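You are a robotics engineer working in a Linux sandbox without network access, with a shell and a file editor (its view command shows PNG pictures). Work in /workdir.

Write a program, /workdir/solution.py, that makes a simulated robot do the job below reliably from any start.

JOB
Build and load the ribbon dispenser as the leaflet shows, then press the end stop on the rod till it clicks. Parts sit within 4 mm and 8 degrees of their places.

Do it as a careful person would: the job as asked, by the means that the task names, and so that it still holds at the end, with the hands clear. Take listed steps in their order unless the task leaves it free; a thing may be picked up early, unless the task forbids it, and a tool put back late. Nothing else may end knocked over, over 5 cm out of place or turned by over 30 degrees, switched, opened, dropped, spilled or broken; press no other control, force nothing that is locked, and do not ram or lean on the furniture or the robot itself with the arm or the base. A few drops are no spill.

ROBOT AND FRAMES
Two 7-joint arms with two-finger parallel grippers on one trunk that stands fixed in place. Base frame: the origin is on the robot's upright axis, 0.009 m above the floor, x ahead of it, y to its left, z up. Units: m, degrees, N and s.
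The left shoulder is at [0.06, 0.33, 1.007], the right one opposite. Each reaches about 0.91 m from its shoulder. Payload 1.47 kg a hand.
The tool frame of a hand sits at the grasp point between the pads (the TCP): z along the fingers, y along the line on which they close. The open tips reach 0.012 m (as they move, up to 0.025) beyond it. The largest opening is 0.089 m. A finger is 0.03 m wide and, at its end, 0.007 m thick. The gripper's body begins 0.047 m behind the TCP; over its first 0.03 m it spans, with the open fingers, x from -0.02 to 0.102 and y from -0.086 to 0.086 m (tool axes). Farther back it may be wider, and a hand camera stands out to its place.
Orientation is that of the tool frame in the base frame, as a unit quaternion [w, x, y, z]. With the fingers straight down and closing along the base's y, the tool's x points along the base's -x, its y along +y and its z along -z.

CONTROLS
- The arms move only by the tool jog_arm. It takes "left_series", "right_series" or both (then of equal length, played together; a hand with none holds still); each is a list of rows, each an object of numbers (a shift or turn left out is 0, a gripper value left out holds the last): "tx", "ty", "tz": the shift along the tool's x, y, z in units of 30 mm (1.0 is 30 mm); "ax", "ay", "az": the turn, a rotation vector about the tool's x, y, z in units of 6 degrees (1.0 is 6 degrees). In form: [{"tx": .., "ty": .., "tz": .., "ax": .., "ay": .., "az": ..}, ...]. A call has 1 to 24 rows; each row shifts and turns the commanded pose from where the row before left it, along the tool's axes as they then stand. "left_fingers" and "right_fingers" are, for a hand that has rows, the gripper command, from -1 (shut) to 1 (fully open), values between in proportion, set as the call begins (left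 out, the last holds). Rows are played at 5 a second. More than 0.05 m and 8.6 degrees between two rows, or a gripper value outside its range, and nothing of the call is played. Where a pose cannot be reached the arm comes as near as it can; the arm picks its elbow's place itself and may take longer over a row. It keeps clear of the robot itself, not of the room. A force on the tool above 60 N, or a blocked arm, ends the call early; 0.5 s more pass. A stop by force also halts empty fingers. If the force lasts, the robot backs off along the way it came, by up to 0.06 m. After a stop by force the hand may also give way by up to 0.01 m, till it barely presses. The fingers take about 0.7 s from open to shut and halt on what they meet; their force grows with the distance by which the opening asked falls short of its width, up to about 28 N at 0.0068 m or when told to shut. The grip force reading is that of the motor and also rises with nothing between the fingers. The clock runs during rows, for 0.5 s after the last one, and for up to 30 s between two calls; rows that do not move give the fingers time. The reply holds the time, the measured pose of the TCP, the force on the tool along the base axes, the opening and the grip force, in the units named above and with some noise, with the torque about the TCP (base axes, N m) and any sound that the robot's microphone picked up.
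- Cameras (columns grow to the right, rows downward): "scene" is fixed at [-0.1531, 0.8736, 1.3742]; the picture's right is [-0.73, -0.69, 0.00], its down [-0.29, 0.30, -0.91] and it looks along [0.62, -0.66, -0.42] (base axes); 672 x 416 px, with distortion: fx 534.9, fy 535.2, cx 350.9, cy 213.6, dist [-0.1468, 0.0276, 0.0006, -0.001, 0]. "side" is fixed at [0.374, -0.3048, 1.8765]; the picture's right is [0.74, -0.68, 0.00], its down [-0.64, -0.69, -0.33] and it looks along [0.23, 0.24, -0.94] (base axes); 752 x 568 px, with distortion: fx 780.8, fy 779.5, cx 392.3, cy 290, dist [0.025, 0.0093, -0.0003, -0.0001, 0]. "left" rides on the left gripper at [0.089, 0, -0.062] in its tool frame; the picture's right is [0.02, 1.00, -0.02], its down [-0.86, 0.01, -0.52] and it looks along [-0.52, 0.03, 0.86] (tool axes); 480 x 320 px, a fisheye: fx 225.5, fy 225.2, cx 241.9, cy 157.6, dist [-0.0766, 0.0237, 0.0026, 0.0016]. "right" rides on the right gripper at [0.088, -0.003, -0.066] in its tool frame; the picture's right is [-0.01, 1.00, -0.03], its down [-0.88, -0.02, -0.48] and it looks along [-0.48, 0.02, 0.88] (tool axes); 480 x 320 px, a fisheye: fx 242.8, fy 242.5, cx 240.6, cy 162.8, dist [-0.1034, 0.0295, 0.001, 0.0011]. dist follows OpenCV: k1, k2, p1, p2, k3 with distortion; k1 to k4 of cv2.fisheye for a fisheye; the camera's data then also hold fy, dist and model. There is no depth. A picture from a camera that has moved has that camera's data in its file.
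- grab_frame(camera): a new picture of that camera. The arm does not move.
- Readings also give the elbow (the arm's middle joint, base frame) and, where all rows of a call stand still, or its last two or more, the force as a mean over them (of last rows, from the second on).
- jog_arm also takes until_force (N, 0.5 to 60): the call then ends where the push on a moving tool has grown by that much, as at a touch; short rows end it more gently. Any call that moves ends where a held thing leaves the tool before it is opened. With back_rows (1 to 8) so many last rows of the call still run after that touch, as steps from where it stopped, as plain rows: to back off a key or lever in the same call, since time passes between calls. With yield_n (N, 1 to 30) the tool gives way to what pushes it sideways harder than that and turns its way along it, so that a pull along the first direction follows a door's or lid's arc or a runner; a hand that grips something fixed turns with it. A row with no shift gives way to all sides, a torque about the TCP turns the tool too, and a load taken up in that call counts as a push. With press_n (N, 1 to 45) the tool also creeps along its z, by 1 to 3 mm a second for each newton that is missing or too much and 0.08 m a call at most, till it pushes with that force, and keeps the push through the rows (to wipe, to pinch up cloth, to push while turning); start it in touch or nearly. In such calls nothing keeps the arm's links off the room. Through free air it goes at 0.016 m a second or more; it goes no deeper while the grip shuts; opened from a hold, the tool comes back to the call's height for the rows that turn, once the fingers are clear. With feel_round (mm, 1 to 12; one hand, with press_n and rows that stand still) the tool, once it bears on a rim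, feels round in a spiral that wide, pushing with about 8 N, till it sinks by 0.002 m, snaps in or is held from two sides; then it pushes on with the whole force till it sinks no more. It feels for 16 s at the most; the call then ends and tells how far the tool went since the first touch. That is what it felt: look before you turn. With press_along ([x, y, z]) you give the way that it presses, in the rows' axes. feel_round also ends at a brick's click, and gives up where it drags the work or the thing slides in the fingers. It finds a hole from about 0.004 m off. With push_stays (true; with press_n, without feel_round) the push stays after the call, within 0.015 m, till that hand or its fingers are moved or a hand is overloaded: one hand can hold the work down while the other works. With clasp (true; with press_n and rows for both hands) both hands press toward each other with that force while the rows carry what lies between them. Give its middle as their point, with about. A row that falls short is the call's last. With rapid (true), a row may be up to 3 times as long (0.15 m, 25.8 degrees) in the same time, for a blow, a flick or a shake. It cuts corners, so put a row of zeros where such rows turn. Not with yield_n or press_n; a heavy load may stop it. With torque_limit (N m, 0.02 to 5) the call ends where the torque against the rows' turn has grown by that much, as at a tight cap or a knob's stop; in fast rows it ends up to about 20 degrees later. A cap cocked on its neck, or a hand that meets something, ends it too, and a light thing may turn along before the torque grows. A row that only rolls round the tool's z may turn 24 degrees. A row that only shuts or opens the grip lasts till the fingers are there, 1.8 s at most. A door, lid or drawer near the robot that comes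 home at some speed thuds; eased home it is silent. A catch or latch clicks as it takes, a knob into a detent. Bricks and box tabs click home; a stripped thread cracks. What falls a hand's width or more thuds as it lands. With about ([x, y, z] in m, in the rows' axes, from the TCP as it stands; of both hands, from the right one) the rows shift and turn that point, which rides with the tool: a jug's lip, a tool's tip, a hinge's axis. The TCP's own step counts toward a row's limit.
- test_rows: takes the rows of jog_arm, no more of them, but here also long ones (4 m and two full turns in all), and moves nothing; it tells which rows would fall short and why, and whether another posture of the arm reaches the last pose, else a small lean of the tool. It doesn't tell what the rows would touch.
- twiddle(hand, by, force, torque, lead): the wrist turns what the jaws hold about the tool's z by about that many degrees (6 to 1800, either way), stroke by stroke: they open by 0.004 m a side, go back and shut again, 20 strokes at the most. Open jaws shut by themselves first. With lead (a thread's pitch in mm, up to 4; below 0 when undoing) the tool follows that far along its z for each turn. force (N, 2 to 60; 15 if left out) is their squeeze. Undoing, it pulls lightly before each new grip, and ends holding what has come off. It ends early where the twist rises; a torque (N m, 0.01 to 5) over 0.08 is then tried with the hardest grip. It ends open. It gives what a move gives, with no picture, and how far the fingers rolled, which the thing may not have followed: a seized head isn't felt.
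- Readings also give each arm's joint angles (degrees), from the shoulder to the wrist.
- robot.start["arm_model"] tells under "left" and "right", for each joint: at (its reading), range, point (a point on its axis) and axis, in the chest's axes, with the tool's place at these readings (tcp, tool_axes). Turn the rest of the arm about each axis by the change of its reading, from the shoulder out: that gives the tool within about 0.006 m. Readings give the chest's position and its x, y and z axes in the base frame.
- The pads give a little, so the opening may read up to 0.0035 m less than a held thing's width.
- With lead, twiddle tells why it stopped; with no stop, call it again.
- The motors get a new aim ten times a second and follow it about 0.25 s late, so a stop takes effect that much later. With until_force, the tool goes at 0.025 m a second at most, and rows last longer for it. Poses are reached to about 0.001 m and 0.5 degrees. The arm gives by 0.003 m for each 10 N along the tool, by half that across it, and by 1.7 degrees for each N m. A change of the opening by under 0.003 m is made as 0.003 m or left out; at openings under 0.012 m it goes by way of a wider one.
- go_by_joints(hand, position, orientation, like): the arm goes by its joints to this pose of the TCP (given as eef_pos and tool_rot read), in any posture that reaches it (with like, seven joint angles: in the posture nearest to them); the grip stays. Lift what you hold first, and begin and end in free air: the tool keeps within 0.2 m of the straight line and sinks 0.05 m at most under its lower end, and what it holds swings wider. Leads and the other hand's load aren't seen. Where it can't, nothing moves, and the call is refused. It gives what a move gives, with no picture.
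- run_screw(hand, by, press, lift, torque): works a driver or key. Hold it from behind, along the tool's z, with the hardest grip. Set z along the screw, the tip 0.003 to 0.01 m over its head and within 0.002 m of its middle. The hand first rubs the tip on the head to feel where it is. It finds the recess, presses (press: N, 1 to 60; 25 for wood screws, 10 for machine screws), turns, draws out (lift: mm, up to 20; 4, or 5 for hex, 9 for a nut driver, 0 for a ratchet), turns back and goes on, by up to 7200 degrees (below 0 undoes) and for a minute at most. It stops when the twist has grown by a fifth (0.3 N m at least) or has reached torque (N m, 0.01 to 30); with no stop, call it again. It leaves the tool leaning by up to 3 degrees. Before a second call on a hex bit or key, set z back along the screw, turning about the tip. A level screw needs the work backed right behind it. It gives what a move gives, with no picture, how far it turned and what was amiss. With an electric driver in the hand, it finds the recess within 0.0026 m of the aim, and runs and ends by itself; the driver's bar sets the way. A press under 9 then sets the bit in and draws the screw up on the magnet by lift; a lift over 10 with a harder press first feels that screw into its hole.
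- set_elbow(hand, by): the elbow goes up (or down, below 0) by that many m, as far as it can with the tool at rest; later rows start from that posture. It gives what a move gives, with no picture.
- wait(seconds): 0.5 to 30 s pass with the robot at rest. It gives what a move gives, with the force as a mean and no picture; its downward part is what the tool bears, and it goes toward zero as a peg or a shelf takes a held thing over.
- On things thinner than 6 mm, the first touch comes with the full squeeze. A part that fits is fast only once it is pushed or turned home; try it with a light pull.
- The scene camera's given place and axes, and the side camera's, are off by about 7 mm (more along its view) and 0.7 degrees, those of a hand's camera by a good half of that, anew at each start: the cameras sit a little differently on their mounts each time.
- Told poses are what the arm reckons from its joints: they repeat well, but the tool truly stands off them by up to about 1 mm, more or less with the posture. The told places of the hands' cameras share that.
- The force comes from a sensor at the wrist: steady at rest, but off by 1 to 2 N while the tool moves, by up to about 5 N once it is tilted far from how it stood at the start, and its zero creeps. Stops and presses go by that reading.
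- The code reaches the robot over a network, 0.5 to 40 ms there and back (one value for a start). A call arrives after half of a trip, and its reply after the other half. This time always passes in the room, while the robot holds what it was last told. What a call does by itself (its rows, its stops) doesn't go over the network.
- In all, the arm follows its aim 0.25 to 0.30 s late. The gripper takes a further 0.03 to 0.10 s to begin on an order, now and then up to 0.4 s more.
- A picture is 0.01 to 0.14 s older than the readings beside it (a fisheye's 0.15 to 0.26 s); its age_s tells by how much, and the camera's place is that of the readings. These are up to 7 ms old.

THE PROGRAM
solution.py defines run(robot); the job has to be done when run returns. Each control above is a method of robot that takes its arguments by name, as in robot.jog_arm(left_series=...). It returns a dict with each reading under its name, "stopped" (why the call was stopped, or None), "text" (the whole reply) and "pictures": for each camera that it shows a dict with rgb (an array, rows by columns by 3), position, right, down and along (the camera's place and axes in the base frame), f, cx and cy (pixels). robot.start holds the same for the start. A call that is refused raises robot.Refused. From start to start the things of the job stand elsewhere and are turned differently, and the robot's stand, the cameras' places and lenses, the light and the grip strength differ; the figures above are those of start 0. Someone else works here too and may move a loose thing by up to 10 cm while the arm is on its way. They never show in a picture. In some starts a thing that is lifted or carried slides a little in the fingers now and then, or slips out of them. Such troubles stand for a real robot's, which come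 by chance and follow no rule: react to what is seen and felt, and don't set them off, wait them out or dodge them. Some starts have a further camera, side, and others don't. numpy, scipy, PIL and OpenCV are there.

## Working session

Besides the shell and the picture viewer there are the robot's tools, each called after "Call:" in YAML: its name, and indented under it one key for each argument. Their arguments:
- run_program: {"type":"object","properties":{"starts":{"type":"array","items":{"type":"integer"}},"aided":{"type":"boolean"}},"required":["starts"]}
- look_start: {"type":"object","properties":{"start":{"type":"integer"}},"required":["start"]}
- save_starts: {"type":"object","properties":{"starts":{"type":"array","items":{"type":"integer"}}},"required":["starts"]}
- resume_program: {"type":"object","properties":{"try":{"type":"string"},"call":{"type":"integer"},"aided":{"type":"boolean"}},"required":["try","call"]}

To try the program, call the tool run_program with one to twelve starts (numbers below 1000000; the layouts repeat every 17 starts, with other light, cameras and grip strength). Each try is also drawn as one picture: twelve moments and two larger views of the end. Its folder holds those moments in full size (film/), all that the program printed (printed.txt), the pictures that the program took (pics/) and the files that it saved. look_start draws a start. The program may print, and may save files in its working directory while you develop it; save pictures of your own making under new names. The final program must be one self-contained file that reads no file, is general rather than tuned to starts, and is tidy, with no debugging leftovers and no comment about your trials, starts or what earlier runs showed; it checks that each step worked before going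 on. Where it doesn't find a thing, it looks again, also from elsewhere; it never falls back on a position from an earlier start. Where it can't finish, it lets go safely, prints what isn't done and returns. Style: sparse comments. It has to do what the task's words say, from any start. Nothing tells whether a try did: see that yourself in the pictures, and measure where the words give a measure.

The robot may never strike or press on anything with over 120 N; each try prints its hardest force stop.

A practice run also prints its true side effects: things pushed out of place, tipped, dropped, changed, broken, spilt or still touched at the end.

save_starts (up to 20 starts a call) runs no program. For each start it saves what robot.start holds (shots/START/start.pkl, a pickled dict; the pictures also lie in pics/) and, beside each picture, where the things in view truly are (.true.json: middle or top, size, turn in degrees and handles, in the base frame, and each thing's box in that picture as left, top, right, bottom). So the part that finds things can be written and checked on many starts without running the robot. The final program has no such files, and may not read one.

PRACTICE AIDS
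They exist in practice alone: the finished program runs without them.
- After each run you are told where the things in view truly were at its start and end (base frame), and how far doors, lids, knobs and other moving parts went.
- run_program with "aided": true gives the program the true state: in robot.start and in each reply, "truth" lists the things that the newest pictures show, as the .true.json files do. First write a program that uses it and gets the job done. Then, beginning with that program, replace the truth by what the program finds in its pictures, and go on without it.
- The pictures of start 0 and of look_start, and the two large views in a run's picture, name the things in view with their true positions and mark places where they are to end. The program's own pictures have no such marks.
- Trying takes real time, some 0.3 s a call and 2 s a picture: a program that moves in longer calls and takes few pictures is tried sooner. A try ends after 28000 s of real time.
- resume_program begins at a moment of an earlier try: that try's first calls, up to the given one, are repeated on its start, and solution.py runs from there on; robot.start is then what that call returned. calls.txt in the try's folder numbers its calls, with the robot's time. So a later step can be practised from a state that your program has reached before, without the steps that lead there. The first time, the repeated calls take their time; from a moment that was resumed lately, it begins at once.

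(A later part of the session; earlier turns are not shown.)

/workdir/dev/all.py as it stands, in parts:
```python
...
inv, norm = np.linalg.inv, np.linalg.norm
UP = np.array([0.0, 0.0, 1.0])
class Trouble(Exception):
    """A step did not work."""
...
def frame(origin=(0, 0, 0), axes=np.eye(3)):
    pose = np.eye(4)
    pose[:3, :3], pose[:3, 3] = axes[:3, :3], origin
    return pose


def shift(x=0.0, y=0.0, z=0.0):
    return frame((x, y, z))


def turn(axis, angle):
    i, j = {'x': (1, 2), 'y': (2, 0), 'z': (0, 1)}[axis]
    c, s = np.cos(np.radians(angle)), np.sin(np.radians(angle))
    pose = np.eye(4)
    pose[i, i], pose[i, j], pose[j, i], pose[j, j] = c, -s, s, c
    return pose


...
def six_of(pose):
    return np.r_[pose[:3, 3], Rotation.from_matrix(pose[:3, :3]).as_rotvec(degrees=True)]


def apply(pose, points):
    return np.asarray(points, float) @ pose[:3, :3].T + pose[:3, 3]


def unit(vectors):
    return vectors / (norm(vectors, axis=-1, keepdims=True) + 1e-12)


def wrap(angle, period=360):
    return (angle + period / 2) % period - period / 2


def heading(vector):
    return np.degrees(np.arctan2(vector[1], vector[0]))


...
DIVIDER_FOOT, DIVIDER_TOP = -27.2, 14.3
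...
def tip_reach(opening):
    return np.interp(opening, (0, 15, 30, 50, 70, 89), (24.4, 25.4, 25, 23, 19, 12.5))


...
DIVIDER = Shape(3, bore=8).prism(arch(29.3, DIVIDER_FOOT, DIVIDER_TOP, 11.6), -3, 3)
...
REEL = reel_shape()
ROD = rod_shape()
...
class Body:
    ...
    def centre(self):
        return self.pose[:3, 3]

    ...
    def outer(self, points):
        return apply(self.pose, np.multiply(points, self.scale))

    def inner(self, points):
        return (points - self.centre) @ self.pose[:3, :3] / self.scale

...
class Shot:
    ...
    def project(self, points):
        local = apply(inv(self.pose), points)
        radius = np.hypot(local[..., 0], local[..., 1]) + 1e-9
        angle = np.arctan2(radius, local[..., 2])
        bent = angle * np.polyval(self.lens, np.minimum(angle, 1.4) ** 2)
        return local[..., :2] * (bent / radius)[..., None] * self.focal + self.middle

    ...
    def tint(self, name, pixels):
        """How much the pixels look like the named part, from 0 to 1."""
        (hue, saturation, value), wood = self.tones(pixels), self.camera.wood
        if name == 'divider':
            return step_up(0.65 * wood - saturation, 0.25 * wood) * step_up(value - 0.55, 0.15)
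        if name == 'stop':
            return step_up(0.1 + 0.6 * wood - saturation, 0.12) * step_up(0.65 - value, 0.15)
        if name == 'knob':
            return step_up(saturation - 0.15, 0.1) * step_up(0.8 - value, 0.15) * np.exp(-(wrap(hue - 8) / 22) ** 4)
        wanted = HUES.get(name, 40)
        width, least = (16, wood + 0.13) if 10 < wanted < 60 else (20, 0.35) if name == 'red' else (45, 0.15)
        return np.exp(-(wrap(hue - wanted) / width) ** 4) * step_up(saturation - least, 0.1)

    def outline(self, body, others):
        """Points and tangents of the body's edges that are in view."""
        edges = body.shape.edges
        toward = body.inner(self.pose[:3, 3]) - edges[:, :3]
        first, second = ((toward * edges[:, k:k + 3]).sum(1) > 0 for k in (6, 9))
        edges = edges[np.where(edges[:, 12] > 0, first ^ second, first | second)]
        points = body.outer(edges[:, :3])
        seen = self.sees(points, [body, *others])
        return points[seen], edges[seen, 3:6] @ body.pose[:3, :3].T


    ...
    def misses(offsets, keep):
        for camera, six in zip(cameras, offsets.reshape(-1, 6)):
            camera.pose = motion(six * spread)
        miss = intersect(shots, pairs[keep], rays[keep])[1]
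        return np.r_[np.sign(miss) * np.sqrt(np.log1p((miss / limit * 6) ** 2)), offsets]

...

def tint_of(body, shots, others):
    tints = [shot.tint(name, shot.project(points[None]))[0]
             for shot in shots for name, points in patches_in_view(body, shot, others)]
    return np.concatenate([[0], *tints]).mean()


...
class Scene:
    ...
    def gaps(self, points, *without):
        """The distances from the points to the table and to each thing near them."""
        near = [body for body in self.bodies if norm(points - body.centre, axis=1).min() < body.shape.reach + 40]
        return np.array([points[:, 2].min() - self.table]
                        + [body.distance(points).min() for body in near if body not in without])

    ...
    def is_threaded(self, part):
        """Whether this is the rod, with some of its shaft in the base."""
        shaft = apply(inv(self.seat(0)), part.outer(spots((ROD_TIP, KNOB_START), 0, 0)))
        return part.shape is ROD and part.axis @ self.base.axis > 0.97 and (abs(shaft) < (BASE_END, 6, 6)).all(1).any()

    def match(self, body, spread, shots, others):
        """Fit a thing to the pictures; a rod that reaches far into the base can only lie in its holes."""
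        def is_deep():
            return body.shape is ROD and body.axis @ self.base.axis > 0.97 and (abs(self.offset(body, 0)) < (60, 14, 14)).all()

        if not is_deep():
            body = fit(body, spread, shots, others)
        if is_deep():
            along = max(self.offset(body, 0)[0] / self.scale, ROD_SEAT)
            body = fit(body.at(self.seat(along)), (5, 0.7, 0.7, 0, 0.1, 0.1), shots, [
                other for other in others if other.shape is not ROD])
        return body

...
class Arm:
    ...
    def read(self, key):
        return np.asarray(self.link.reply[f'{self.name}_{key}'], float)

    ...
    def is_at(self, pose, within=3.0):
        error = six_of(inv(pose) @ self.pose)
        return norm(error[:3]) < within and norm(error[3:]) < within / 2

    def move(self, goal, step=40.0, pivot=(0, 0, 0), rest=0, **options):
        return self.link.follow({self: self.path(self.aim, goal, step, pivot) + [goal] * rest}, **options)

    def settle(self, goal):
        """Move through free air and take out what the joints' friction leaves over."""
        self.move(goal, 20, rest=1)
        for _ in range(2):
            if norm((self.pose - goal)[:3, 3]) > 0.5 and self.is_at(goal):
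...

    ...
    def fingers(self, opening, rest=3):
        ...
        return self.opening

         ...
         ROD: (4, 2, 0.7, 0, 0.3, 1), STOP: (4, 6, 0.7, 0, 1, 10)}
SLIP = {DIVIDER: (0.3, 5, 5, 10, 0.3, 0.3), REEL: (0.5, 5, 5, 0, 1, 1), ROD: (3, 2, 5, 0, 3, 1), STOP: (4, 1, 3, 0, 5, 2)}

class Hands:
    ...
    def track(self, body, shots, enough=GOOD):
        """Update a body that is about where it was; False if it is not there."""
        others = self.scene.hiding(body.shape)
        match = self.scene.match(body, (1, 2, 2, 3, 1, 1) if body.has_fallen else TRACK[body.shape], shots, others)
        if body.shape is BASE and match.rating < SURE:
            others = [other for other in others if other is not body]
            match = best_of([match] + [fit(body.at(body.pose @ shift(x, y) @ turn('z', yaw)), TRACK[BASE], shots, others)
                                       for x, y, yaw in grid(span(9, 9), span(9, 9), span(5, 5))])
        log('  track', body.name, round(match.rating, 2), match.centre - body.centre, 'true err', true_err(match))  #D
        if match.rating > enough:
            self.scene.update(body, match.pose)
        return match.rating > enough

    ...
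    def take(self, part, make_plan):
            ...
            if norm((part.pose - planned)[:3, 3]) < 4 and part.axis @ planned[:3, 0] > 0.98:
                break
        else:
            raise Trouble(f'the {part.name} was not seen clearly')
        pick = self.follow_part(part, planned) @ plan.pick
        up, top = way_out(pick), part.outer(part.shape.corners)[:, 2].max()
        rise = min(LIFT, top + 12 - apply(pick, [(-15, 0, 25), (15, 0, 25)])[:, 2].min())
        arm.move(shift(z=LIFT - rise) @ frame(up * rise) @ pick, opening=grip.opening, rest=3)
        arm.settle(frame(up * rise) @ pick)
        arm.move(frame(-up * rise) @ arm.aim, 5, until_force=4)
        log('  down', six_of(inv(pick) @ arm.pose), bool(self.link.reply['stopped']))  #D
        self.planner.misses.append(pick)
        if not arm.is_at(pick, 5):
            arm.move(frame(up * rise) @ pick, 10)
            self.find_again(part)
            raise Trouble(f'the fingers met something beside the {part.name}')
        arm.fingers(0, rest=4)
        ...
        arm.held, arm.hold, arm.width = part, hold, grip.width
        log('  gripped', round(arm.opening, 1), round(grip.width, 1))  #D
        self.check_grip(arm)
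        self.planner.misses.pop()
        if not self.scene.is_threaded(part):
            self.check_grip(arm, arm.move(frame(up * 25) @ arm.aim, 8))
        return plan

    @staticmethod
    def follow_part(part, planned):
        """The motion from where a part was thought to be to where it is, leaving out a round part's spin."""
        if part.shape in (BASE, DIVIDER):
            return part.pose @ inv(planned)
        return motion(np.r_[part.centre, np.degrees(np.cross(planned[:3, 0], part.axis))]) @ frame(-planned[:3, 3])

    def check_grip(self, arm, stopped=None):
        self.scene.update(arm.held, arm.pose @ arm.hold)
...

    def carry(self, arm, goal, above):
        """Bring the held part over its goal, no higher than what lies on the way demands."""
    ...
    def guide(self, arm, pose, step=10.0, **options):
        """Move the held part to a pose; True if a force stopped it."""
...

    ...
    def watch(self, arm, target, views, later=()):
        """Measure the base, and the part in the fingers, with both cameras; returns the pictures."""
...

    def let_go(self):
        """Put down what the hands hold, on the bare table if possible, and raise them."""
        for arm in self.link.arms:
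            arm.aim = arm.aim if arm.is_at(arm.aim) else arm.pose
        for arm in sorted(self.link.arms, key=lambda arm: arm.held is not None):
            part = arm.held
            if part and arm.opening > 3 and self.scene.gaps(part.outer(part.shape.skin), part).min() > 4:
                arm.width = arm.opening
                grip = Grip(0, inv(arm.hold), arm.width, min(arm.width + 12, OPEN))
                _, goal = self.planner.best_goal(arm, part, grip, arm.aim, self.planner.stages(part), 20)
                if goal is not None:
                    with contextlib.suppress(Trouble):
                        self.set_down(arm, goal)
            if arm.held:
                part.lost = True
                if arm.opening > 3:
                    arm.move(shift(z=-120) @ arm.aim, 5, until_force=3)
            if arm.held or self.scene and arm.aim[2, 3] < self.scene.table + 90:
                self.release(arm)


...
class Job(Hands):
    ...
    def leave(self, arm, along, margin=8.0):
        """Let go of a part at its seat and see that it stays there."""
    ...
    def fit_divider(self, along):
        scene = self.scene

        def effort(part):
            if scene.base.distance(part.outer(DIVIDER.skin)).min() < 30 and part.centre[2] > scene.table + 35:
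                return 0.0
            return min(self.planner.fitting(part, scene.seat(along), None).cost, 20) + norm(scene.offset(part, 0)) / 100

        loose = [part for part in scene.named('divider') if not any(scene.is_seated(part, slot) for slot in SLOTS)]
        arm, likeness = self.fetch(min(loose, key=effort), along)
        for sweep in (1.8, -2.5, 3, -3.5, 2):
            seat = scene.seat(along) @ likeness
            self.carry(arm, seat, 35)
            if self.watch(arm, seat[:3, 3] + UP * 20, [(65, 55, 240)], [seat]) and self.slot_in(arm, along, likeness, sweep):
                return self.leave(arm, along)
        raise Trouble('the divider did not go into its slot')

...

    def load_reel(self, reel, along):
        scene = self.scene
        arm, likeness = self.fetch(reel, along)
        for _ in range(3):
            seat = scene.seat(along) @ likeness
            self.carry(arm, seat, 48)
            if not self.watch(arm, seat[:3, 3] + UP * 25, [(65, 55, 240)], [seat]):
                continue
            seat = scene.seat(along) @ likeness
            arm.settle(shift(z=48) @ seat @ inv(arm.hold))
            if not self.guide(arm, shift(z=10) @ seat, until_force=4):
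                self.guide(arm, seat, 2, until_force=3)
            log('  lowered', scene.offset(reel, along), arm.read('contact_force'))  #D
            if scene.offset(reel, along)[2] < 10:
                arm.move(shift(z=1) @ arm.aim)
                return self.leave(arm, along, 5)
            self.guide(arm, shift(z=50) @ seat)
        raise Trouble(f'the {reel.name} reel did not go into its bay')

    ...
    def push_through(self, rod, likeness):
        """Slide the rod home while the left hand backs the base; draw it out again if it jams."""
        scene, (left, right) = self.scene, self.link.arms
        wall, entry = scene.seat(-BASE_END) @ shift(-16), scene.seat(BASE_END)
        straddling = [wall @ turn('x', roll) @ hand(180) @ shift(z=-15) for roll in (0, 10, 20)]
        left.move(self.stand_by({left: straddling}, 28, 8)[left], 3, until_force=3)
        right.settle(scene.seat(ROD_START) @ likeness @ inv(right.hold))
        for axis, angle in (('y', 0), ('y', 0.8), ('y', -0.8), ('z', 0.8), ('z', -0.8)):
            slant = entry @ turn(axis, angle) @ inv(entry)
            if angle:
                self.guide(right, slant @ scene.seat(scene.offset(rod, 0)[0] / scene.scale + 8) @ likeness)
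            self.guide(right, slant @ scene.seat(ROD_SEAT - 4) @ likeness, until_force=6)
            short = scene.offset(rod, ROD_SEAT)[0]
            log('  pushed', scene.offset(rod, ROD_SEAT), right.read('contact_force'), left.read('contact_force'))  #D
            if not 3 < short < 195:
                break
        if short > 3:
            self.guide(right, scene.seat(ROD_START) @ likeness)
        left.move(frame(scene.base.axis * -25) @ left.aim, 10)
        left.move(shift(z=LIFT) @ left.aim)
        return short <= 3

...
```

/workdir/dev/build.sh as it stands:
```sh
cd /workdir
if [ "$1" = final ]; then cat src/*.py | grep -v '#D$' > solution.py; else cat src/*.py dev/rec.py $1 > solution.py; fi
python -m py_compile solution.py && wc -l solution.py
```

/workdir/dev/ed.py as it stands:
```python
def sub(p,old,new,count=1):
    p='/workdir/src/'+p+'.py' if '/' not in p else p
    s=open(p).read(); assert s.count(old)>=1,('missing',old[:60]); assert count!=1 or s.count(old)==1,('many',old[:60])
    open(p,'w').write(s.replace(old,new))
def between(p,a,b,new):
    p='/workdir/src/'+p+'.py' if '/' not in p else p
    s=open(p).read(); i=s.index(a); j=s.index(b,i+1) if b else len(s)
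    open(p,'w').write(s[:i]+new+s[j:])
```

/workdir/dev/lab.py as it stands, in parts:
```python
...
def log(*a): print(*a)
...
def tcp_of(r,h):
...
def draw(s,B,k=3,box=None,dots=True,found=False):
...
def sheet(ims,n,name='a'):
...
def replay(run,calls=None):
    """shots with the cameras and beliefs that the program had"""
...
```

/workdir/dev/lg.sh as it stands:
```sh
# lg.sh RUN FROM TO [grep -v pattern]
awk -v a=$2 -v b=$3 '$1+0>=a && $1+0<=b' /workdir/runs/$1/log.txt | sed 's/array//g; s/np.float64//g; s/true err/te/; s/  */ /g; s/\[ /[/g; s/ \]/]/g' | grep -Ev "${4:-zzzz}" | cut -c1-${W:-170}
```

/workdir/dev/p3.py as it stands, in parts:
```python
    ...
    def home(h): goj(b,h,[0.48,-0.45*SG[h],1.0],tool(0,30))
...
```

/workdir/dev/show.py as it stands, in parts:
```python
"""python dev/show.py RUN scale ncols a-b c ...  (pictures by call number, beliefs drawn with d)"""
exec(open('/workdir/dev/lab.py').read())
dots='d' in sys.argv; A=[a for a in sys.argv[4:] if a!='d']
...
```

View /workdir/v/a.png

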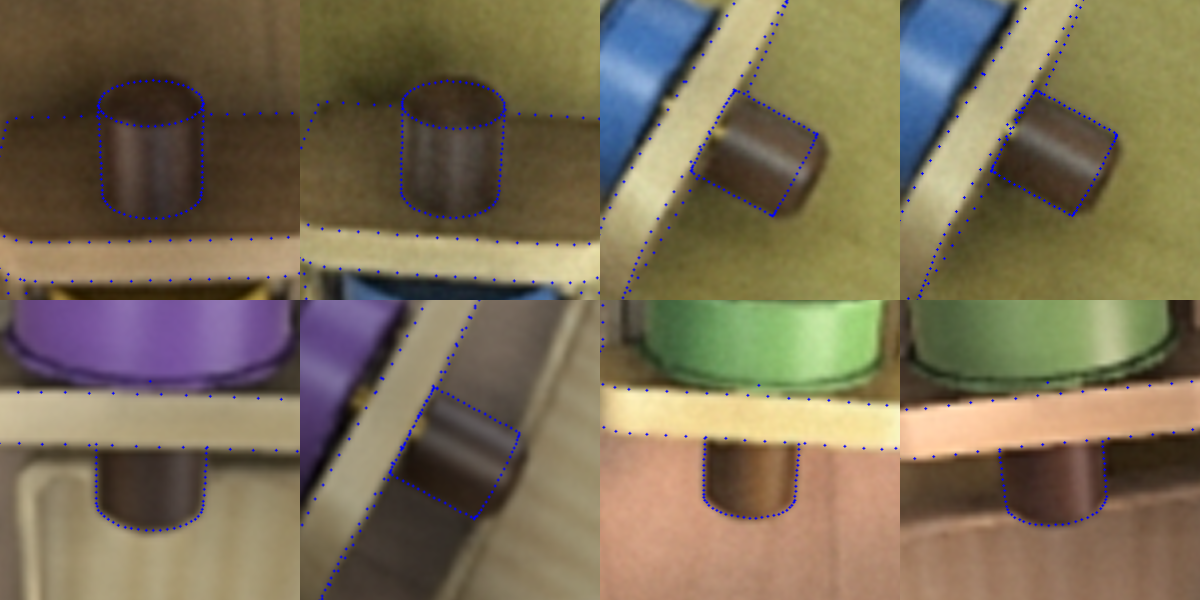

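```bash
cd /workdir; cat > /tmp/e2.py <<'EOF'
exec(open('/workdir/dev/ed.py').read())
sub('50_scene','''shots, [
                other for other in others if other.shape is not ROD])
''','''shots, others)
            body.rating *= 1.5
''')
sub('50_scene','''        if not is_deep():
''','''        others = [other for other in others if other is not body]
        if not is_deep():
''')
sub('50_scene','can only lie in its holes."""','lies in its holes and shows little."""')
sub('30_camera','wrap(hue - 8) / 22','wrap(hue - 11) / 27')
between('90_job','        for sweep in (1.8','    def load_reel','''        for lean, aside in ((15, 0), (-15, 0), (15, -2), (-15, 2), (15, 2)):
            seat = scene.seat(along) @ likeness
            self.carry(arm, seat, 35)
            seen = self.watch(arm, seat[:3, 3] + UP * 20, [(65, 55, 240)], [seat])
            if seen and self.slot_in(arm, scene.seat(along) @ shift(y=aside), likeness, lean):
                return self.leave(arm, along)
        raise Trouble('the divider did not go into its slot')

    def slot_in(self, arm, seat, likeness, lean):
        """Dip one corner between the walls, draw the lower edge over the slot till it catches, then push it home."""
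        foot, way = DIVIDER_FOOT * self.scene.scale, np.sign(lean)

        def pose(x, y, height, lean=0, dip=0):
            return seat @ shift(x * way, y, foot + height) @ turn('y', lean) @ turn('x', dip) @ shift(z=-foot) @ likeness

        def height():
            return apply(inv(seat), arm.held.outer((0, 0, DIVIDER_FOOT)))[2] - foot

        self.guide(arm, pose(0, 0, max(height(), 32)))
        self.guide(arm, pose(-2.5, 1.5, 27, lean, 5))
        self.guide(arm, pose(-2.5, 1.5, 12, lean, 5), 2, until_force=3)
        level = height() - 2.5
        self.guide(arm, pose(-2.5, -2.5, level + 2.5, lean, 5), 1.5)
        self.guide(arm, pose(-2.5, -2.5, level - 0.5, lean), 1)
        self.guide(arm, pose(3, -0.5, level - 1.5, lean), 1.5)
        self.guide(arm, pose(3, -0.5, level - 3.5), 1.5)
        self.guide(arm, pose(3, -0.5, -4), 3, until_force=8)
        log('  slot', round(level, 1), round(height(), 1), arm.read('contact_force'))  #D
        if height() < 2.5:
            return True
        self.guide(arm, pose(0, 0, 35))
        return False

''')
sub('90_job','shift(-16), scene','shift(-14.5), scene')
between('80_hands','''        arm.settle(frame(up * rise) @ pick)''','''    @staticmethod''','''        unloaded = arm.read('contact_force')[2]
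        arm.settle(frame(up * rise) @ pick)
        if not arm.move(frame(-up * rise) @ arm.aim, 5, until_force=4) and part.has_fallen and part.shape is DIVIDER:
            arm.move(frame(-up * 5 * (grip.width > 30)) @ arm.aim, 1.5, until_force=3)
        log('  down', six_of(inv(pick) @ arm.pose), bool(self.link.reply['stopped']))  #D
        self.planner.misses.append(pick)
        if not arm.is_at(pick, 6):
            arm.move(frame(up * rise) @ pick, 10)
            part.lost = True
            raise Trouble(f'the fingers met something beside the {part.name}')
        if self.link.reply['stopped']:
            arm.move(arm.aim @ shift(z=tip_reach(grip.opening) - tip_reach(grip.width) - 0.3))
        arm.fingers(0, rest=4)
        hold, found = inv(grip.pose), inv(arm.pose) @ part.pose
        hold[(0, 2), 3] = found[(0, 2), 3]
        arm.held, arm.hold, arm.width = part, hold, grip.width
        log('  gripped', round(arm.opening, 1), round(grip.width, 1))  #D
        self.check_grip(arm)
        if not self.scene.is_threaded(part):
            self.check_grip(arm, arm.move(frame(up * 25) @ arm.aim, 8, rest=3))
            log('  weight', round(unloaded - arm.read('contact_force')[2], 2))  #D
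        self.planner.misses.pop()
        return plan

''')
sub('80_hands','''            if part and arm.opening > 3 and self.scene.gaps(part.outer(part.shape.skin), part).min() > 4:
''','''            if part and arm.opening > 3 and self.is_free(arm):
''')
sub('80_hands','''    def let_go(self):''','''    def is_free(self, arm):
        """Whether the part in the fingers can be carried off."""
        scene, part = self.scene, arm.held
        if abs(arm.opening - arm.width) > 3:
            return scene.gaps(part.outer(part.shape.skin), part).min() > 4
        return part not in scene.fitted and not scene.is_threaded(part)

    def let_go(self):''')
EOF
python /tmp/e2.py
cat > dev/slot.py <<'EOF'
_slot = Job.slot_in
def probe(self, arm, seat, likeness, lean):
    along = apply(inv(self.scene.seat(0)), seat[:3, 3])[0] / self.scene.scale
    k = round(2 - along / 31)
    errs = [[(0, 0), (2, 0), (-2, 0), (0, 3), (0, -3)], [(2, 2), (-2, -2), (2, -2), (-2, 2)], [(3, 0), (-3, 0), (0, 4), (0, -4)]][k] if k < 3 else None
    if errs is None: raise SystemError
    for ex, ey in errs:
        b = self.scene.base.pose
        ok = _slot(self, arm, self.scene.seat(along) @ shift(ex, ey), likeness, lean)
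        if ok: self.guide(arm, shift(z=35) @ arm.held.pose, 4)
        seat = self.scene.seat(along) @ likeness
        self.carry(arm, seat, 35)
        self.watch(arm, seat[:3, 3] + UP * 20, [(65, 55, 240)], [seat])
        log('PROBE', ex, ey, ok, six_of(inv(b) @ self.scene.base.pose)[[0, 1, 5]])
    return _slot(self, arm, self.scene.seat(along), likeness, lean)
Job.slot_in = probe
EOF
bash dev/build.sh dev/slot.py; python /tmp/t3.py 2>&1 | cut -c1-150 | head -6
```

```text
2110 solution.py
div -1.0 8.3 s (np.float64(3.22), 'right', 56, array([ 3.98, -1.86]), array([550. ,  90. , 713.1]), array([-1.,  0.,  0.]))
red 0.2 s (np.float64(0.42), 'left', 17, array([0.13, 0.38]), array([639.6 , -11.95, 747.9 ]), array([0., 0., 1.]))
blue 0.2 s (np.float64(0.48), 'left', 17, array([10.07,  0.5 ]), array([639.6 , -11.95, 747.9 ]), array([0., 0., 1.]))
rod 0.0 s (np.float64(0.31), 'right', 20, array([-0.74,  0.01]), array([640.59,  28.72, 747.9 ]), array([0., 0., 1.]))
stop 0.1 s (np.float64(3.24), 'left', 20, array([-3.48, 19.99]), array([643.28, 138.86, 747.9 ]), array([0., 0., 1.]))
rod 0.0 s (np.float64(0.82), 'right', 20, array([ 0.74, -0.01]), array([640.59,  28.72, 747.9 ]), array([0., 0., 1.]))
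```

Call:
run_program:
  starts: [0,6,3]
  aided: true

```text
start 0: the program ran to its end; ended at 593 s after 443 calls; force stops 0; side effects: ribbon divider4 is still touched; picture: runs/019_start0/film.png
truly, at the start (base frame, m): dispenser base middle [0.705, 0.038, 0.738], turned -153.0 degrees; green ribbon reel middle [0.593, 0.262, 0.741], turned 32.0 degrees; orange ribbon reel middle [0.652, 0.359, 0.741], turned 26.0 degrees; purple ribbon reel middle [0.565, 0.305, 0.74], turned -72.0 degrees; red ribbon reel middle [0.679, 0.316, 0.742], turned 83.0 degrees; blue ribbon reel middle [0.706, 0.273, 0.742], turned 88.0 degrees; yellow ribbon reel middle [0.62, 0.218, 0.74], turned -41.0 degrees; divider middle [0.771, -0.167, 0.735], turned 80.0 degrees; divider middle [0.758, -0.224, 0.735], turned 87.0 degrees; divider middle [0.761, -0.268, 0.735], turned 95.0 degrees; divider middle [0.748, -0.293, 0.735], turned 80.0 degrees; divider middle [0.731, -0.352, 0.735], turned 79.0 degrees; dispenser rod middle [0.682, -0.238, 0.73], turned -56.0 degrees; end stop middle [0.644, -0.166, 0.727], turned -10.0 degrees; reel tray middle [0.636, 0.289, 0.721], turned -58.0 degrees
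truly, at the end (base frame, m): dispenser base middle [0.611, -0.002, 0.738], turned -98.0 degrees; green ribbon reel middle [0.593, 0.262, 0.741], turned 32.0 degrees; orange ribbon reel middle [0.652, 0.359, 0.741], turned 26.0 degrees; purple ribbon reel middle [0.565, 0.305, 0.74], turned -72.0 degrees; red ribbon reel middle [0.679, 0.316, 0.742], turned 83.0 degrees; blue ribbon reel middle [0.706, 0.273, 0.742], turned 88.0 degrees; yellow ribbon reel middle [0.62, 0.218, 0.74], turned -41.0 degrees; divider middle [0.603, -0.06, 0.742], turned 82.0 degrees; divider middle [0.607, -0.031, 0.742], turned 82.0 degrees; divider middle [0.612, -0.002, 0.742], turned 82.0 degrees; divider middle [0.616, 0.028, 0.797], turned 82.0 degrees; divider middle [0.732, -0.355, 0.735], turned 80.0 degrees; dispenser rod middle [0.682, -0.241, 0.73], turned -11.0 degrees; end stop middle [0.642, -0.17, 0.727], turned -9.0 degrees; reel tray middle [0.636, 0.289, 0.721], turned -58.0 degrees; divider tray middle [0.696, -0.244, 0.72], turned -99.0 degrees
CRASH

start 6: the program ran to its end; ended at 1189 s after 908 calls; force stops 0; side effects: ribbon divider1 is still touched; picture: runs/019_start6/film.png
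truly, at the start (base frame, m): dispenser base middle [0.729, 0.123, 0.741], turned 110.0 degrees; red ribbon reel middle [0.711, 0.452, 0.745], turned 92.0 degrees; orange ribbon reel middle [0.728, 0.309, 0.744], turned -124.0 degrees; yellow ribbon reel middle [0.759, 0.349, 0.745], turned 141.0 degrees; green ribbon reel middle [0.679, 0.412, 0.745], turned 146.0 degrees; purple ribbon reel middle [0.791, 0.389, 0.744], turned -143.0 degrees; blue ribbon reel middle [0.648, 0.372, 0.745], turned 85.0 degrees; divider middle [0.677, -0.128, 0.739], turned 97.0 degrees; divider middle [0.675, -0.151, 0.739], turned 89.0 degrees; divider middle [0.688, -0.227, 0.739], turned 93.0 degrees; divider middle [0.691, -0.255, 0.739], turned 97.0 degrees; divider middle [0.695, -0.316, 0.739], turned 84.0 degrees; dispenser rod middle [0.606, -0.226, 0.73], turned 94.0 degrees; end stop middle [0.555, -0.163, 0.731], turned -173.0 degrees; reel tray middle [0.719, 0.38, 0.725], turned -128.0 degrees
truly, at the end (base frame, m): dispenser base middle [0.606, 0.023, 0.741], turned -107.0 degrees; red ribbon reel middle [0.711, 0.452, 0.745], turned 92.0 degrees; orange ribbon reel middle [0.728, 0.309, 0.744], turned -124.0 degrees; yellow ribbon reel middle [0.759, 0.349, 0.745], turned 141.0 degrees; green ribbon reel middle [0.679, 0.412, 0.745], turned 146.0 degrees; purple ribbon reel middle [0.791, 0.389, 0.744], turned -143.0 degrees; blue ribbon reel middle [0.648, 0.372, 0.745], turned 85.0 degrees; divider middle [0.616, 0.051, 0.804], turned 73.0 degrees; divider middle [0.675, -0.151, 0.739], turned 89.0 degrees; divider middle [0.589, -0.034, 0.746], turned 74.0 degrees; divider middle [0.598, -0.005, 0.746], turned 74.0 degrees; divider middle [0.607, 0.023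, 0.746], turned 73.0 degrees; dispenser rod middle [0.606, -0.226, 0.73], turned 88.0 degrees; end stop middle [0.555, -0.163, 0.731], turned -173.0 degrees; reel tray middle [0.719, 0.38, 0.725], turned -128.0 degrees; divider tray middle [0.627, -0.22, 0.724], turned -83.0 degrees
CRASH

start 3: the program ran to its end; ended at 616 s after 452 calls; force stops 0; side effects: ribbon divider4 is still touched; picture: runs/019_start3/film.png
truly, at the start (base frame, m): dispenser base middle [0.661, 0.165, 0.749], turned -27.0 degrees; red ribbon reel middle [0.694, 0.415, 0.752], turned 84.0 degrees; orange ribbon reel middle [0.704, 0.313, 0.753], turned -175.0 degrees; green ribbon reel middle [0.699, 0.364, 0.753], turned 118.0 degrees; purple ribbon reel middle [0.597, 0.353, 0.754], turned -88.0 degrees; blue ribbon reel middle [0.592, 0.404, 0.753], turned -77.0 degrees; yellow ribbon reel middle [0.602, 0.302, 0.753], turned -175.0 degrees; divider middle [0.733, -0.127, 0.747], turned 85.0 degrees; divider middle [0.732, -0.173, 0.747], turned 85.0 degrees; divider middle [0.728, -0.215, 0.747], turned 83.0 degrees; divider middle [0.716, -0.248, 0.747], turned 75.0 degrees; divider middle [0.713, -0.298, 0.747], turned 97.0 degrees; dispenser rod middle [0.658, -0.224, 0.742], turned -16.0 degrees; end stop middle [0.611, -0.156, 0.739], turned 175.0 degrees; reel tray middle [0.648, 0.358, 0.733], turned -84.0 degrees
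truly, at the end (base frame, m): dispenser base middle [0.619, 0.03, 0.749], turned -98.0 degrees; red ribbon reel middle [0.694, 0.415, 0.752], turned 84.0 degrees; orange ribbon reel middle [0.704, 0.313, 0.753], turned -175.0 degrees; green ribbon reel middle [0.699, 0.364, 0.753], turned 118.0 degrees; purple ribbon reel middle [0.597, 0.353, 0.754], turned -88.0 degrees; blue ribbon reel middle [0.592, 0.404, 0.753], turned -77.0 degrees; yellow ribbon reel middle [0.602, 0.302, 0.753], turned -175.0 degrees; divider middle [0.61, -0.029, 0.754], turned 82.0 degrees; divider middle [0.614, 0.001, 0.754], turned 82.0 degrees; divider middle [0.619, 0.031, 0.754], turned 82.0 degrees; divider middle [0.623, 0.06, 0.811], turned 83.0 degrees; divider middle [0.713, -0.298, 0.747], turned 97.0 degrees; dispenser rod middle [0.658, -0.224, 0.742], turned -15.0 degrees; end stop middle [0.611, -0.156, 0.739], turned 175.0 degrees; reel tray middle [0.648, 0.358, 0.733], turned -84.0 degrees; divider tray middle [0.672, -0.225, 0.732], turned -94.0 degrees
CRASH
```

```bash
cd /workdir; for r in 0 6 3; do echo == $r; grep -E "slot|PROBE" runs/019_start$r/log.txt | sed 's/  */ /g; s/\[ /[/g; s/ \]/]/g' | awk '/slot/{if(s)print s; s=$0} /PROBE/{$1="";print s $0; s=""}' | cut -c1-100; grep -h weight runs/019_start$r/log.txt | awk '{printf "%s ", $3}'; done; bash dev/lg.sh 019_start6 100 700 'track|watch|slot|PROBE|down|weight' | cut -c1-140 | head -60
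```

```text
== 0
137 slot 14.1 -0.9 [-2. -1.7 4.8] PROBE 0 0 True [3.5 -0.6 -0.8]
151 slot 13.8 -1.0 [-2.2 -1.8 5.7] PROBE 2 0 True [5.4 -1.1 -0.7]
167 slot 14.8 15.0 [-1.6 0.6 2.] PROBE -2 0 False [1.2 -2.2 -1.3]
183 slot 13.1 -1.3 [-2.2 -1.4 4.3] PROBE 0 3 True [4.7 2. -0.4]
197 slot 17.7 15.3 [-0.2 0.3 1.6] PROBE 0 -3 False [0.1 0.2 -0.]
213 slot 13.9 -1.3 [-2.6 -1.5 4.7]
264 slot 13.8 -0.8 [-0.2 0.3 -0.1] PROBE 2 2 True [4.3 2. -0.6]
278 slot 14.6 15.2 [-0.8 0. 1.4] PROBE -2 -2 False [0.7 -2.3 -1.4]
294 slot 14.3 -0.7 [0.1 0.3 0.4] PROBE 2 -2 True [3.5 -1. -0.6]
308 slot 13.9 15.0 [0.4 -0.5 0.5] PROBE -2 2 False [0.3 -0.4 -0.5]
324 slot 15.0 -0.8 [-0.2 0.2 0.6]
355 slot 14.3 -0.8 [-3.5 -0.5 5.9] PROBE 3 0 True [5.7 -1.3 -0.5]
369 slot 14.9 13.3 [0. 0.9 0.] PROBE -3 0 False [0. -2.2 0.9]
385 slot 13.5 -1.3 [-2.2 2.7 4.9] PROBE 0 4 True [3.5 1.3 -0.8]
401 slot 17.8 14.3 [-0.7 -0.7 1.5] PROBE 0 -4 False [-0.1 -0.2 0.1]
417 slot 14.1 -1.2 [-1.8 3.5 4.4]
2.4 0.0 0.4 0.1 0.8 == 6
138 slot 14.4 -0.5 [-2.2 -2.1 4.8] PROBE 0 0 True [3.7 -0.5 -0.]
152 slot 14.4 -0.6 [-2. -2.6 5.7] PROBE 2 0 True [5. -1.3 0.]
168 slot 14.4 -1.4 [-1.9 -2.1 3.5] PROBE -2 0 True [1. -0.5 -0.9]
184 slot 13.4 -1.3 [-3.3 -2.8 4.] PROBE 0 3 True [1.9 3. -1.8]
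198 slot 15.8 15.6 [-0.6 -1.1 1.5] PROBE 0 -3 False [0.2 0. -0.]
214 slot 11.9 -1.7 [-2.5 -3.3 4.5]
247 slot 14.1 -0.7 [-3.6 -1.8 5.6] PROBE 2 2 True [4.8 2.1 0.1]
261 slot 15.7 -0.7 [-2.5 -2.8 6.3] PROBE -2 -2 True [0.4 -1.1 -0.5]
277 slot 13.9 -0.8 [-2.4 -1.9 4.2] PROBE 2 -2 True [4. -1.2 -0.4]
291 slot 13.2 14.8 [-0.5 -1.2 1.9] PROBE -2 2 False [0.4 0.1 -0.1]
307 slot 13.2 14.7 [-1.6 0.3 1.]
321 slot 13.6 15.1 [-1.8 -1.6 1.2] PROBE 2 2 False [-1.1 1.4 0.1]
337 slot 14.7 14.8 [-0.4 -0.5 0.8] PROBE -2 -2 False [0.5 -1.7 -1.4]
351 slot 14.2 -1.2 [-1.9 -1.7 4.3] PROBE 2 -2 True [-3.7 0.2 -2.3]
367 slot 13.6 13.0 [0.1 -1.2 1.8] PROBE -2 2 False [-0.1 -0.5 -0.1]
383 slot 12.9 -1.6 [-1.2 -1.3 2.9]
418 slot 12.3 -0.7 [-3.4 -2.9 6.4] PROBE 3 0 True [6.3 -1.7 -0.1]
432 slot 15.0 14.3 [-0.3 1. 0.7] PROBE -3 0 False [0.4 -2.8 0.5]
448 slot 13.8 -0.7 [-2.1 -2.3 4.3] PROBE 0 4 True [3.1 3. -1.]
464 slot 16.3 16.0 [0. -0.3 1.1] PROBE 0 -4 False [-0.1 -0.1 0.]
480 slot 13.1 13.3 [0.9 1.3 0.9]
494 slot 13.9 14.3 [0. -0.3 0.6] PROBE 3 0 False [-0.6 -1.6 -0.4]
508 slot 14.6 13.2 [-0.9 -2.3 1.4] PROBE -3 0 False [-3.7 -0.9 1.1]
522 slot 13.5 14.3 [0.3 -0.1 -0.6] PROBE 0 4 False [-3.9 2.6 -1.4]
538 slot 17.0 15.7 [1. 0. 1.] PROBE 0 -4 False [-0.2 -0.1 -0.1]
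554 slot 15.1 13.5 [-0.4 -0.9 0.8]
568 slot 12.3 13.3 [0.4 0.4 1.5] PROBE 3 0 False [3.9 -1.5 -0.9]
584 slot 13.2 14.1 [-1.2 -0.2 1.5] PROBE -3 0 False [-0.7 -1.3 0.6]
598 slot 13.2 12.9 [0.1 0.3 1.] PROBE 0 4 False [2. 2.8 -1.2]
614 slot 15.8 15.9 [0.1 -0.3 1.4] PROBE 0 -4 False [-0.1 -0.1 -0.]
630 slot 13.0 13.0 [-0.3 0.5 1.3]
644 slot 14.2 14.2 [-0.2 -0.3 0.9] PROBE 3 0 False [-1.3 -0.9 -0.3]
658 slot 14.6 14.5 [-0.7 -0.1 1.4] PROBE -3 0 False [-0.5 -1.1 0.6]
672 slot 13.5 13.3 [-0.4 -0.8 0.3] PROBE 0 4 False [-3.4 2. 0.4]
686 slot 17.7 16.1 [0.2 -0.3 1.3] PROBE 0 -4 False [-0.1 -0. -0.]
702 slot 14.9 13.5 [-0.9 -2.5 1.7]
717 slot 12.2 11.9 [-0.3 0.2 -0.2] PROBE 3 0 False [5.2 -1.2 -2.2]
733 slot 13.0 12.7 [0.9 0.2 1.7] PROBE -3 0 False [0.9 -1.1 0.3]
749 slot 13.5 13.2 [0.1 -0.4 1.2] PROBE 0 4 False [4. 3.8 -1.6]
763 slot 15.6 15.7 [0.4 -0.3 1.6] PROBE 0 -4 False [-0.3 0.2 -0.]
779 slot 13.0 13.1 [0.9 0.8 0.9]
780 TROUBLE the divider did not go into its slot 
819 slot 13.1 -0.6 [-1.8 1.4 4.9] PROBE 3 0 True [5.7 -0. -0.]
835 slot 15.2 -1.1 [-1.9 1.6 4.5] PROBE -3 0 True [-0.1 -0.4 0.1]
851 slot 13.8 16.3 [-1.2 1.4 2.] PROBE 0 4 False [0.7 -0. -0.]
865 slot 15.1 -0.6 [-1.7 1.4 4.7] PROBE 0 -4 True [3.3 -3.5 -0.1]
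879 slot 14.7 -0.7 [-3.2 2.3 4.8]
1.7 0.3 -0.1 0.2 0.0 -0.1 == 3
160 slot 15.1 -0.7 [-2.5 0.4 4.4] PROBE 0 0 True [2.7 -0.9 -0.1]
174 slot 14.3 -0.9 [-2.2 0.4 4.] PROBE 2 0 True [4.5 -1.1 -0.4]
188 slot 15.5 -0.9 [-2.5 0.3 3.9] PROBE -2 0 True [0.2 -1. -0.3]
204 slot 14.1 15.2 [-2. 0.5 0.9] PROBE 0 3 False [2.9 2.8 -0.5]
218 slot 14.2 -1.4 [-1.1 0.5 3.8] PROBE 0 -3 True [1.9 -2.9 -1.3]
234 slot 14.5 -1.2 [-2.6 0.5 3.6]
270 slot 14.1 -0.9 [-2.1 0.6 2.8] PROBE 2 2 True [5.2 0.7 -0.2]
284 slot 15.5 8.9 [-2.3 1.4 1.2] PROBE -2 -2 False [1. 0.6 -1.8]
300 slot 14.4 8.5 [-1.3 0.8 1.2] PROBE 2 -2 False [3.7 0. -0.6]
316 slot 13.9 14.8 [-0.7 -0.2 -0.6] PROBE -2 2 False [1.4 1.2 -1.5]
332 slot 15.4 -0.9 [-2.2 -1.2 4.]
366 slot 14.7 -0.8 [-3.7 0.4 5.] PROBE 3 0 True [4.1 -1.5 0.3]
380 slot 15.7 -0.6 [-2.7 0.5 4.5] PROBE -3 0 True [-1.3 -1.7 0.1]
396 slot 14.1 15.2 [-2.7 0.3 1.2] PROBE 0 4 False [-0.1 1.6 0.3]
410 slot 17.3 14.0 [-2. 0.5 0.9] PROBE 0 -4 False [2.9 1.1 0.4]
424 slot 14.4 -1.0 [-3.3 0.3 4.2]
1.4 0.4 0.4 0.1 0.5 108 == setting the base
113 mark base (0, -35.5, 19) left 0.4125986695289612
113 place [(0.81, ([620. , 63.2]), -90), (0.84, ([620. , 43.2]), -90)] now [619.5 63.2 714.8] -90 0.2
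113 == fitting divider 1
113 take divider right 0.47 w 6 yaw 3 0 tilt roll [20.4 -0.1] [619.4 3.8 752.3]
121 gripped 5.6 5.8
220 seated? divider [-0.4 0.2 -1.9] 0.6
220 == fitting divider 2
220 take divider right 0.45 w 6 yaw 7 -5 tilt roll [19.1 -0.1] [619.2 18.7 752.5]
231 gripped 5.6 5.8
390 seated? divider [-0.2 -0.7 -1.6] 0.4
390 == setting the base
390 place [(0.78, ([620. , 47.1]), -90), (0.86, ([620. , 67.1]), -90)] now [622.4 47.1 715.] -102 0.51
390 == fitting divider 3
390 take divider right 0.43 w 6 yaw -6 -12 tilt roll [19.8 -1.5] [622.4 47.1 752.5]
400 gripped 5.6 5.8
```

```bash
cd /workdir; bash dev/lg.sh 019_start6 400 640 'track|PROBE|down|weight' | cut -c1-120; cat > /tmp/t5.py <<'EOF'
exec(open('/workdir/dev/lab.py').read())
S=replay('019_start6',[(405,412),(468,472),(558,562),(706,710)])
ims=[]
for s in S:
    p=max([b for b in s.B if b.name=='divider'],key=lambda b:b.centre[2])
    T=[t for t in s.d['truth'] if t['name']=='divider' and t['centre'][2]>.76]; B=[t for t in s.d['truth'] if t['name']=='dispenser base']
    print(s.i,s.d['cam'],round(heading(p.axis),1),round(heading(s.B[0].axis),1),[t['yaw'] for t in T+B],np.degrees(np.arcsin(tcp_of(s.d['read'],'right')[2,:2])))
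    ims.append(cv2.getRectSubPix(draw(s,s.B,3),(330,400),tuple(map(float,s.project(p.outer((0,0,-25)))*3))))
sheet(ims[::2]+ims[1::2],4)
EOF
python /tmp/t5.py
```

```text
400 gripped 5.6 5.8
410 watch 0.6 in hand [-0.3 0.8 0.8 0.1 0.1 0.] base [-0.7 -0.2 1.1] part [-0.3 -0.3 0.4]
418 slot 12.3 -0.7 [-3.4 -2.9 6.4]
424 watch 0.61 in hand [-0. -0.2 -0.6 -0.6 -0.1 0.6] base [-0.7 -0. 0.9] part [-0.5 -0.4 0.3]
432 slot 15.0 14.3 [-0.3 1. 0.7]
440 watch 0.64 in hand [-0. 0.2 0.2 -0.1 0.2 0.3] base [-0.5 0.2 1.] part [-1. -0.1 -0.1]
448 slot 13.8 -0.7 [-2.1 -2.3 4.3]
456 watch 0.6 in hand [-0.8 -0. -0.8 -0.6 0.1 1.] base [-0.2 -0.5 0.9] part [-0.9 -1.4 -0.7]
464 slot 16.3 16.0 [0. -0.3 1.1]
472 watch 0.66 in hand [-0.3 0.2 0.1 0.1 0.2 0.6] base [-0.3 -0.4 1.1] part [-0.9 -1. -0.8]
480 slot 13.1 13.3 [0.9 1.3 0.9]
486 watch 0.68 in hand [0.2 -0.5 -0.3 0.1 -0. 0.4] base [-0.7 -0.1 1.] part [-0.8 -1. -0.7]
494 slot 13.9 14.3 [0. -0.3 0.6]
500 watch 0.69 in hand [-0.1 -0.1 0.1 -0.2 0.1 -0.1] base [-0.1 -0.1 1.] part [-0.5 -1.7 -1.3]
508 slot 14.6 13.2 [-0.9 -2.3 1.4]
514 watch 0.67 in hand [0.1 0.3 0.2 0. 0. -0.] base [-0.1 -0.3 1.1] part [-1.1 -0.7 -0.6]
522 slot 13.5 14.3 [0.3 -0.1 -0.6]
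530 watch 0.66 in hand [-0.4 0.4 -0.2 -0.7 0. 0.] base [-0.7 -0.1 0.9] part [-1.5 -1.8 -0.7]
538 slot 17.0 15.7 [1. 0. 1.]
546 watch 0.69 in hand [0.1 -0.3 -0.1 1.6 0. -0.] base [-0.7 0.1 1.] part [-0.7 -1.5 -0.8]
554 slot 15.1 13.5 [-0.4 -0.9 0.8]
560 watch 0.68 in hand [0.3 0.1 -0.1 -0.5 -0.1 0.] base [-0.3 -0.1 0.9] part [-0.9 -1.5 -0.8]
568 slot 12.3 13.3 [0.4 0.4 1.5]
576 watch 0.67 in hand [-0.5 -0.2 0.1 0.4 0. 0.] base [-0.6 -0.6 1.] part [-0.5 -1.7 -0.6]
584 slot 13.2 14.1 [-1.2 -0.2 1.5]
590 watch 0.68 in hand [0.2 0.4 0. -1. -0.1 0.1] base [-0.7 -0.6 1.1] part [-0.6 -1.2 -0.9]
598 slot 13.2 12.9 [0.1 0.3 1.]
606 watch 0.67 in hand [-0.1 -0. 0.1 0.2 -0. -0.] base [-0.4 -0.2 0.9] part [-1.5 -1.8 -0.8]
614 slot 15.8 15.9 [0.1 -0.3 1.4]
622 watch 0.68 in hand [0.3 -0.1 -0.1 0.2 -0. 0.] base [-0.5 -0.1 0.9] part [-0.9 -1.7 -0.7]
630 slot 13.0 13.0 [-0.3 0.5 1.3]
636 watch 0.68 in hand [0.2 -0.5 0.1 1. 0. -0.1] base [-0.8 -0.2 1.1] part [-0.2 -1.6 -0.7]
408 left 77.9 -102.4 [78.0, -102.0] [20.16  0.06]
410 right 77.9 -102.4 [78.0, -102.0] [20.15 -0.05]
470 left 77.2 -103.0 [75.0, -103.0] [18.78 -0.1 ]
472 right 77.2 -103.0 [75.0, -103.0] [18.78 -0.1 ]
558 left 75.8 -104.0 [73.0, -102.0] [19.71 -0.61]
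560 right 75.8 -104.0 [73.0, -102.0] [19.71 -0.61]
707 left 76.1 -103.7 [73.0, -103.0] [19.45 -0.69]
709 right 76.1 -103.7 [73.0, -103.0] [19.44 -0.78]
```

View /workdir/v/a.png

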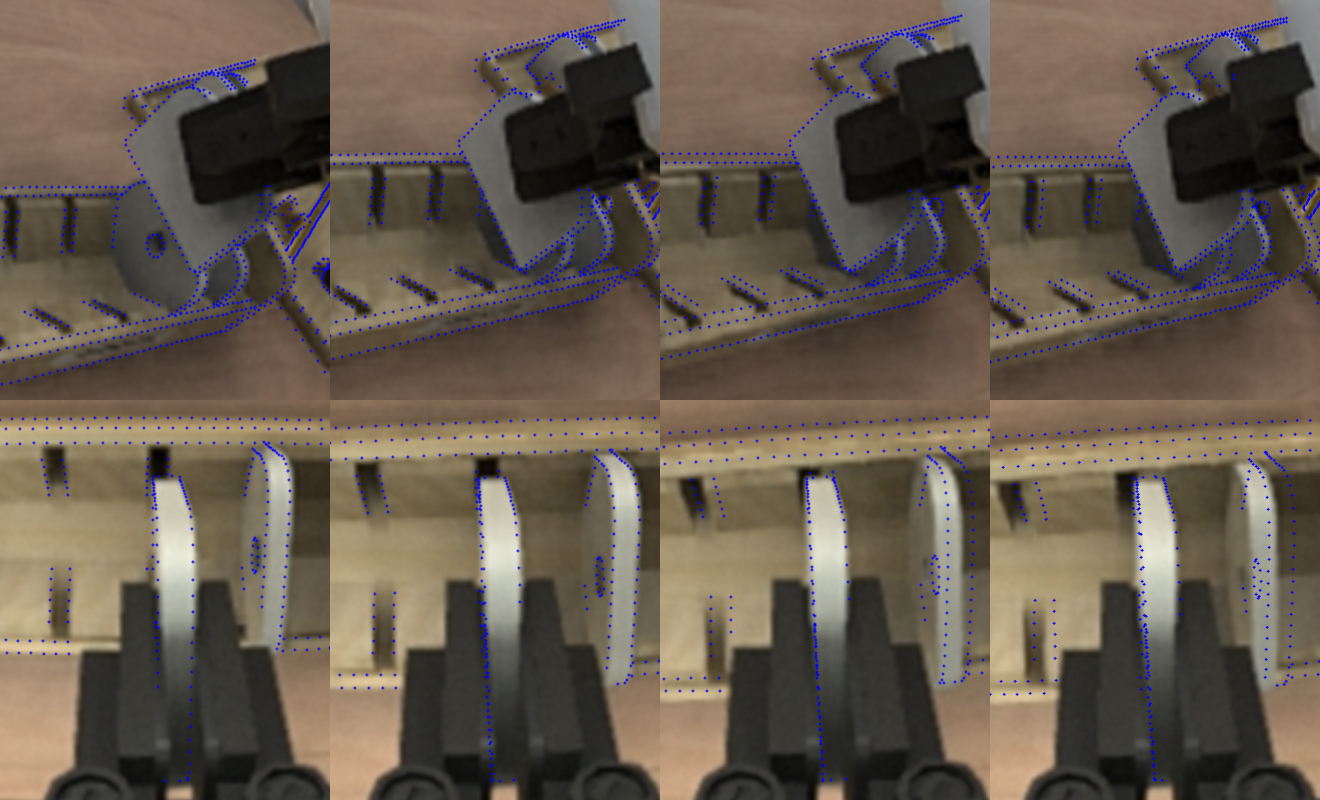

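```bash
cd /workdir; cat > /tmp/e3.py <<'EOF'
exec(open('/workdir/dev/ed.py').read())
sub('80_hands','DIVIDER: (0.3, 5, 5, 10, 0.3, 0.3), REEL: (0.5, 5, 5, 0, 1, 1)','DIVIDER: (0, 5, 5, 10, 0, 0), REEL: (0, 5, 5, 0, 0, 0)')
between('30_camera','''        toward = body.inner(self.pose''','''        points = body.outer(edges[:, :3])''','''        toward = unit(body.inner(self.pose[:3, 3]) - edges[:, :3])
        first, second = ((toward * edges[:, k:k + 3]).sum(1) for k in (6, 9))
        facing = (np.maximum(first, second) > 0.06) | (first == -second)
        edges = edges[np.where(edges[:, 12] > 0, first * second < 0, facing)]
''')
sub('90_job','pose(-2.5, 1.5,','pose(-2.5, 2.5,',2)
EOF
python /tmp/e3.py; sed -i 's/raise SystemError/raise SystemError/' dev/slot.py; bash dev/build.sh dev/slot.py
```

```text
2111 solution.py
```

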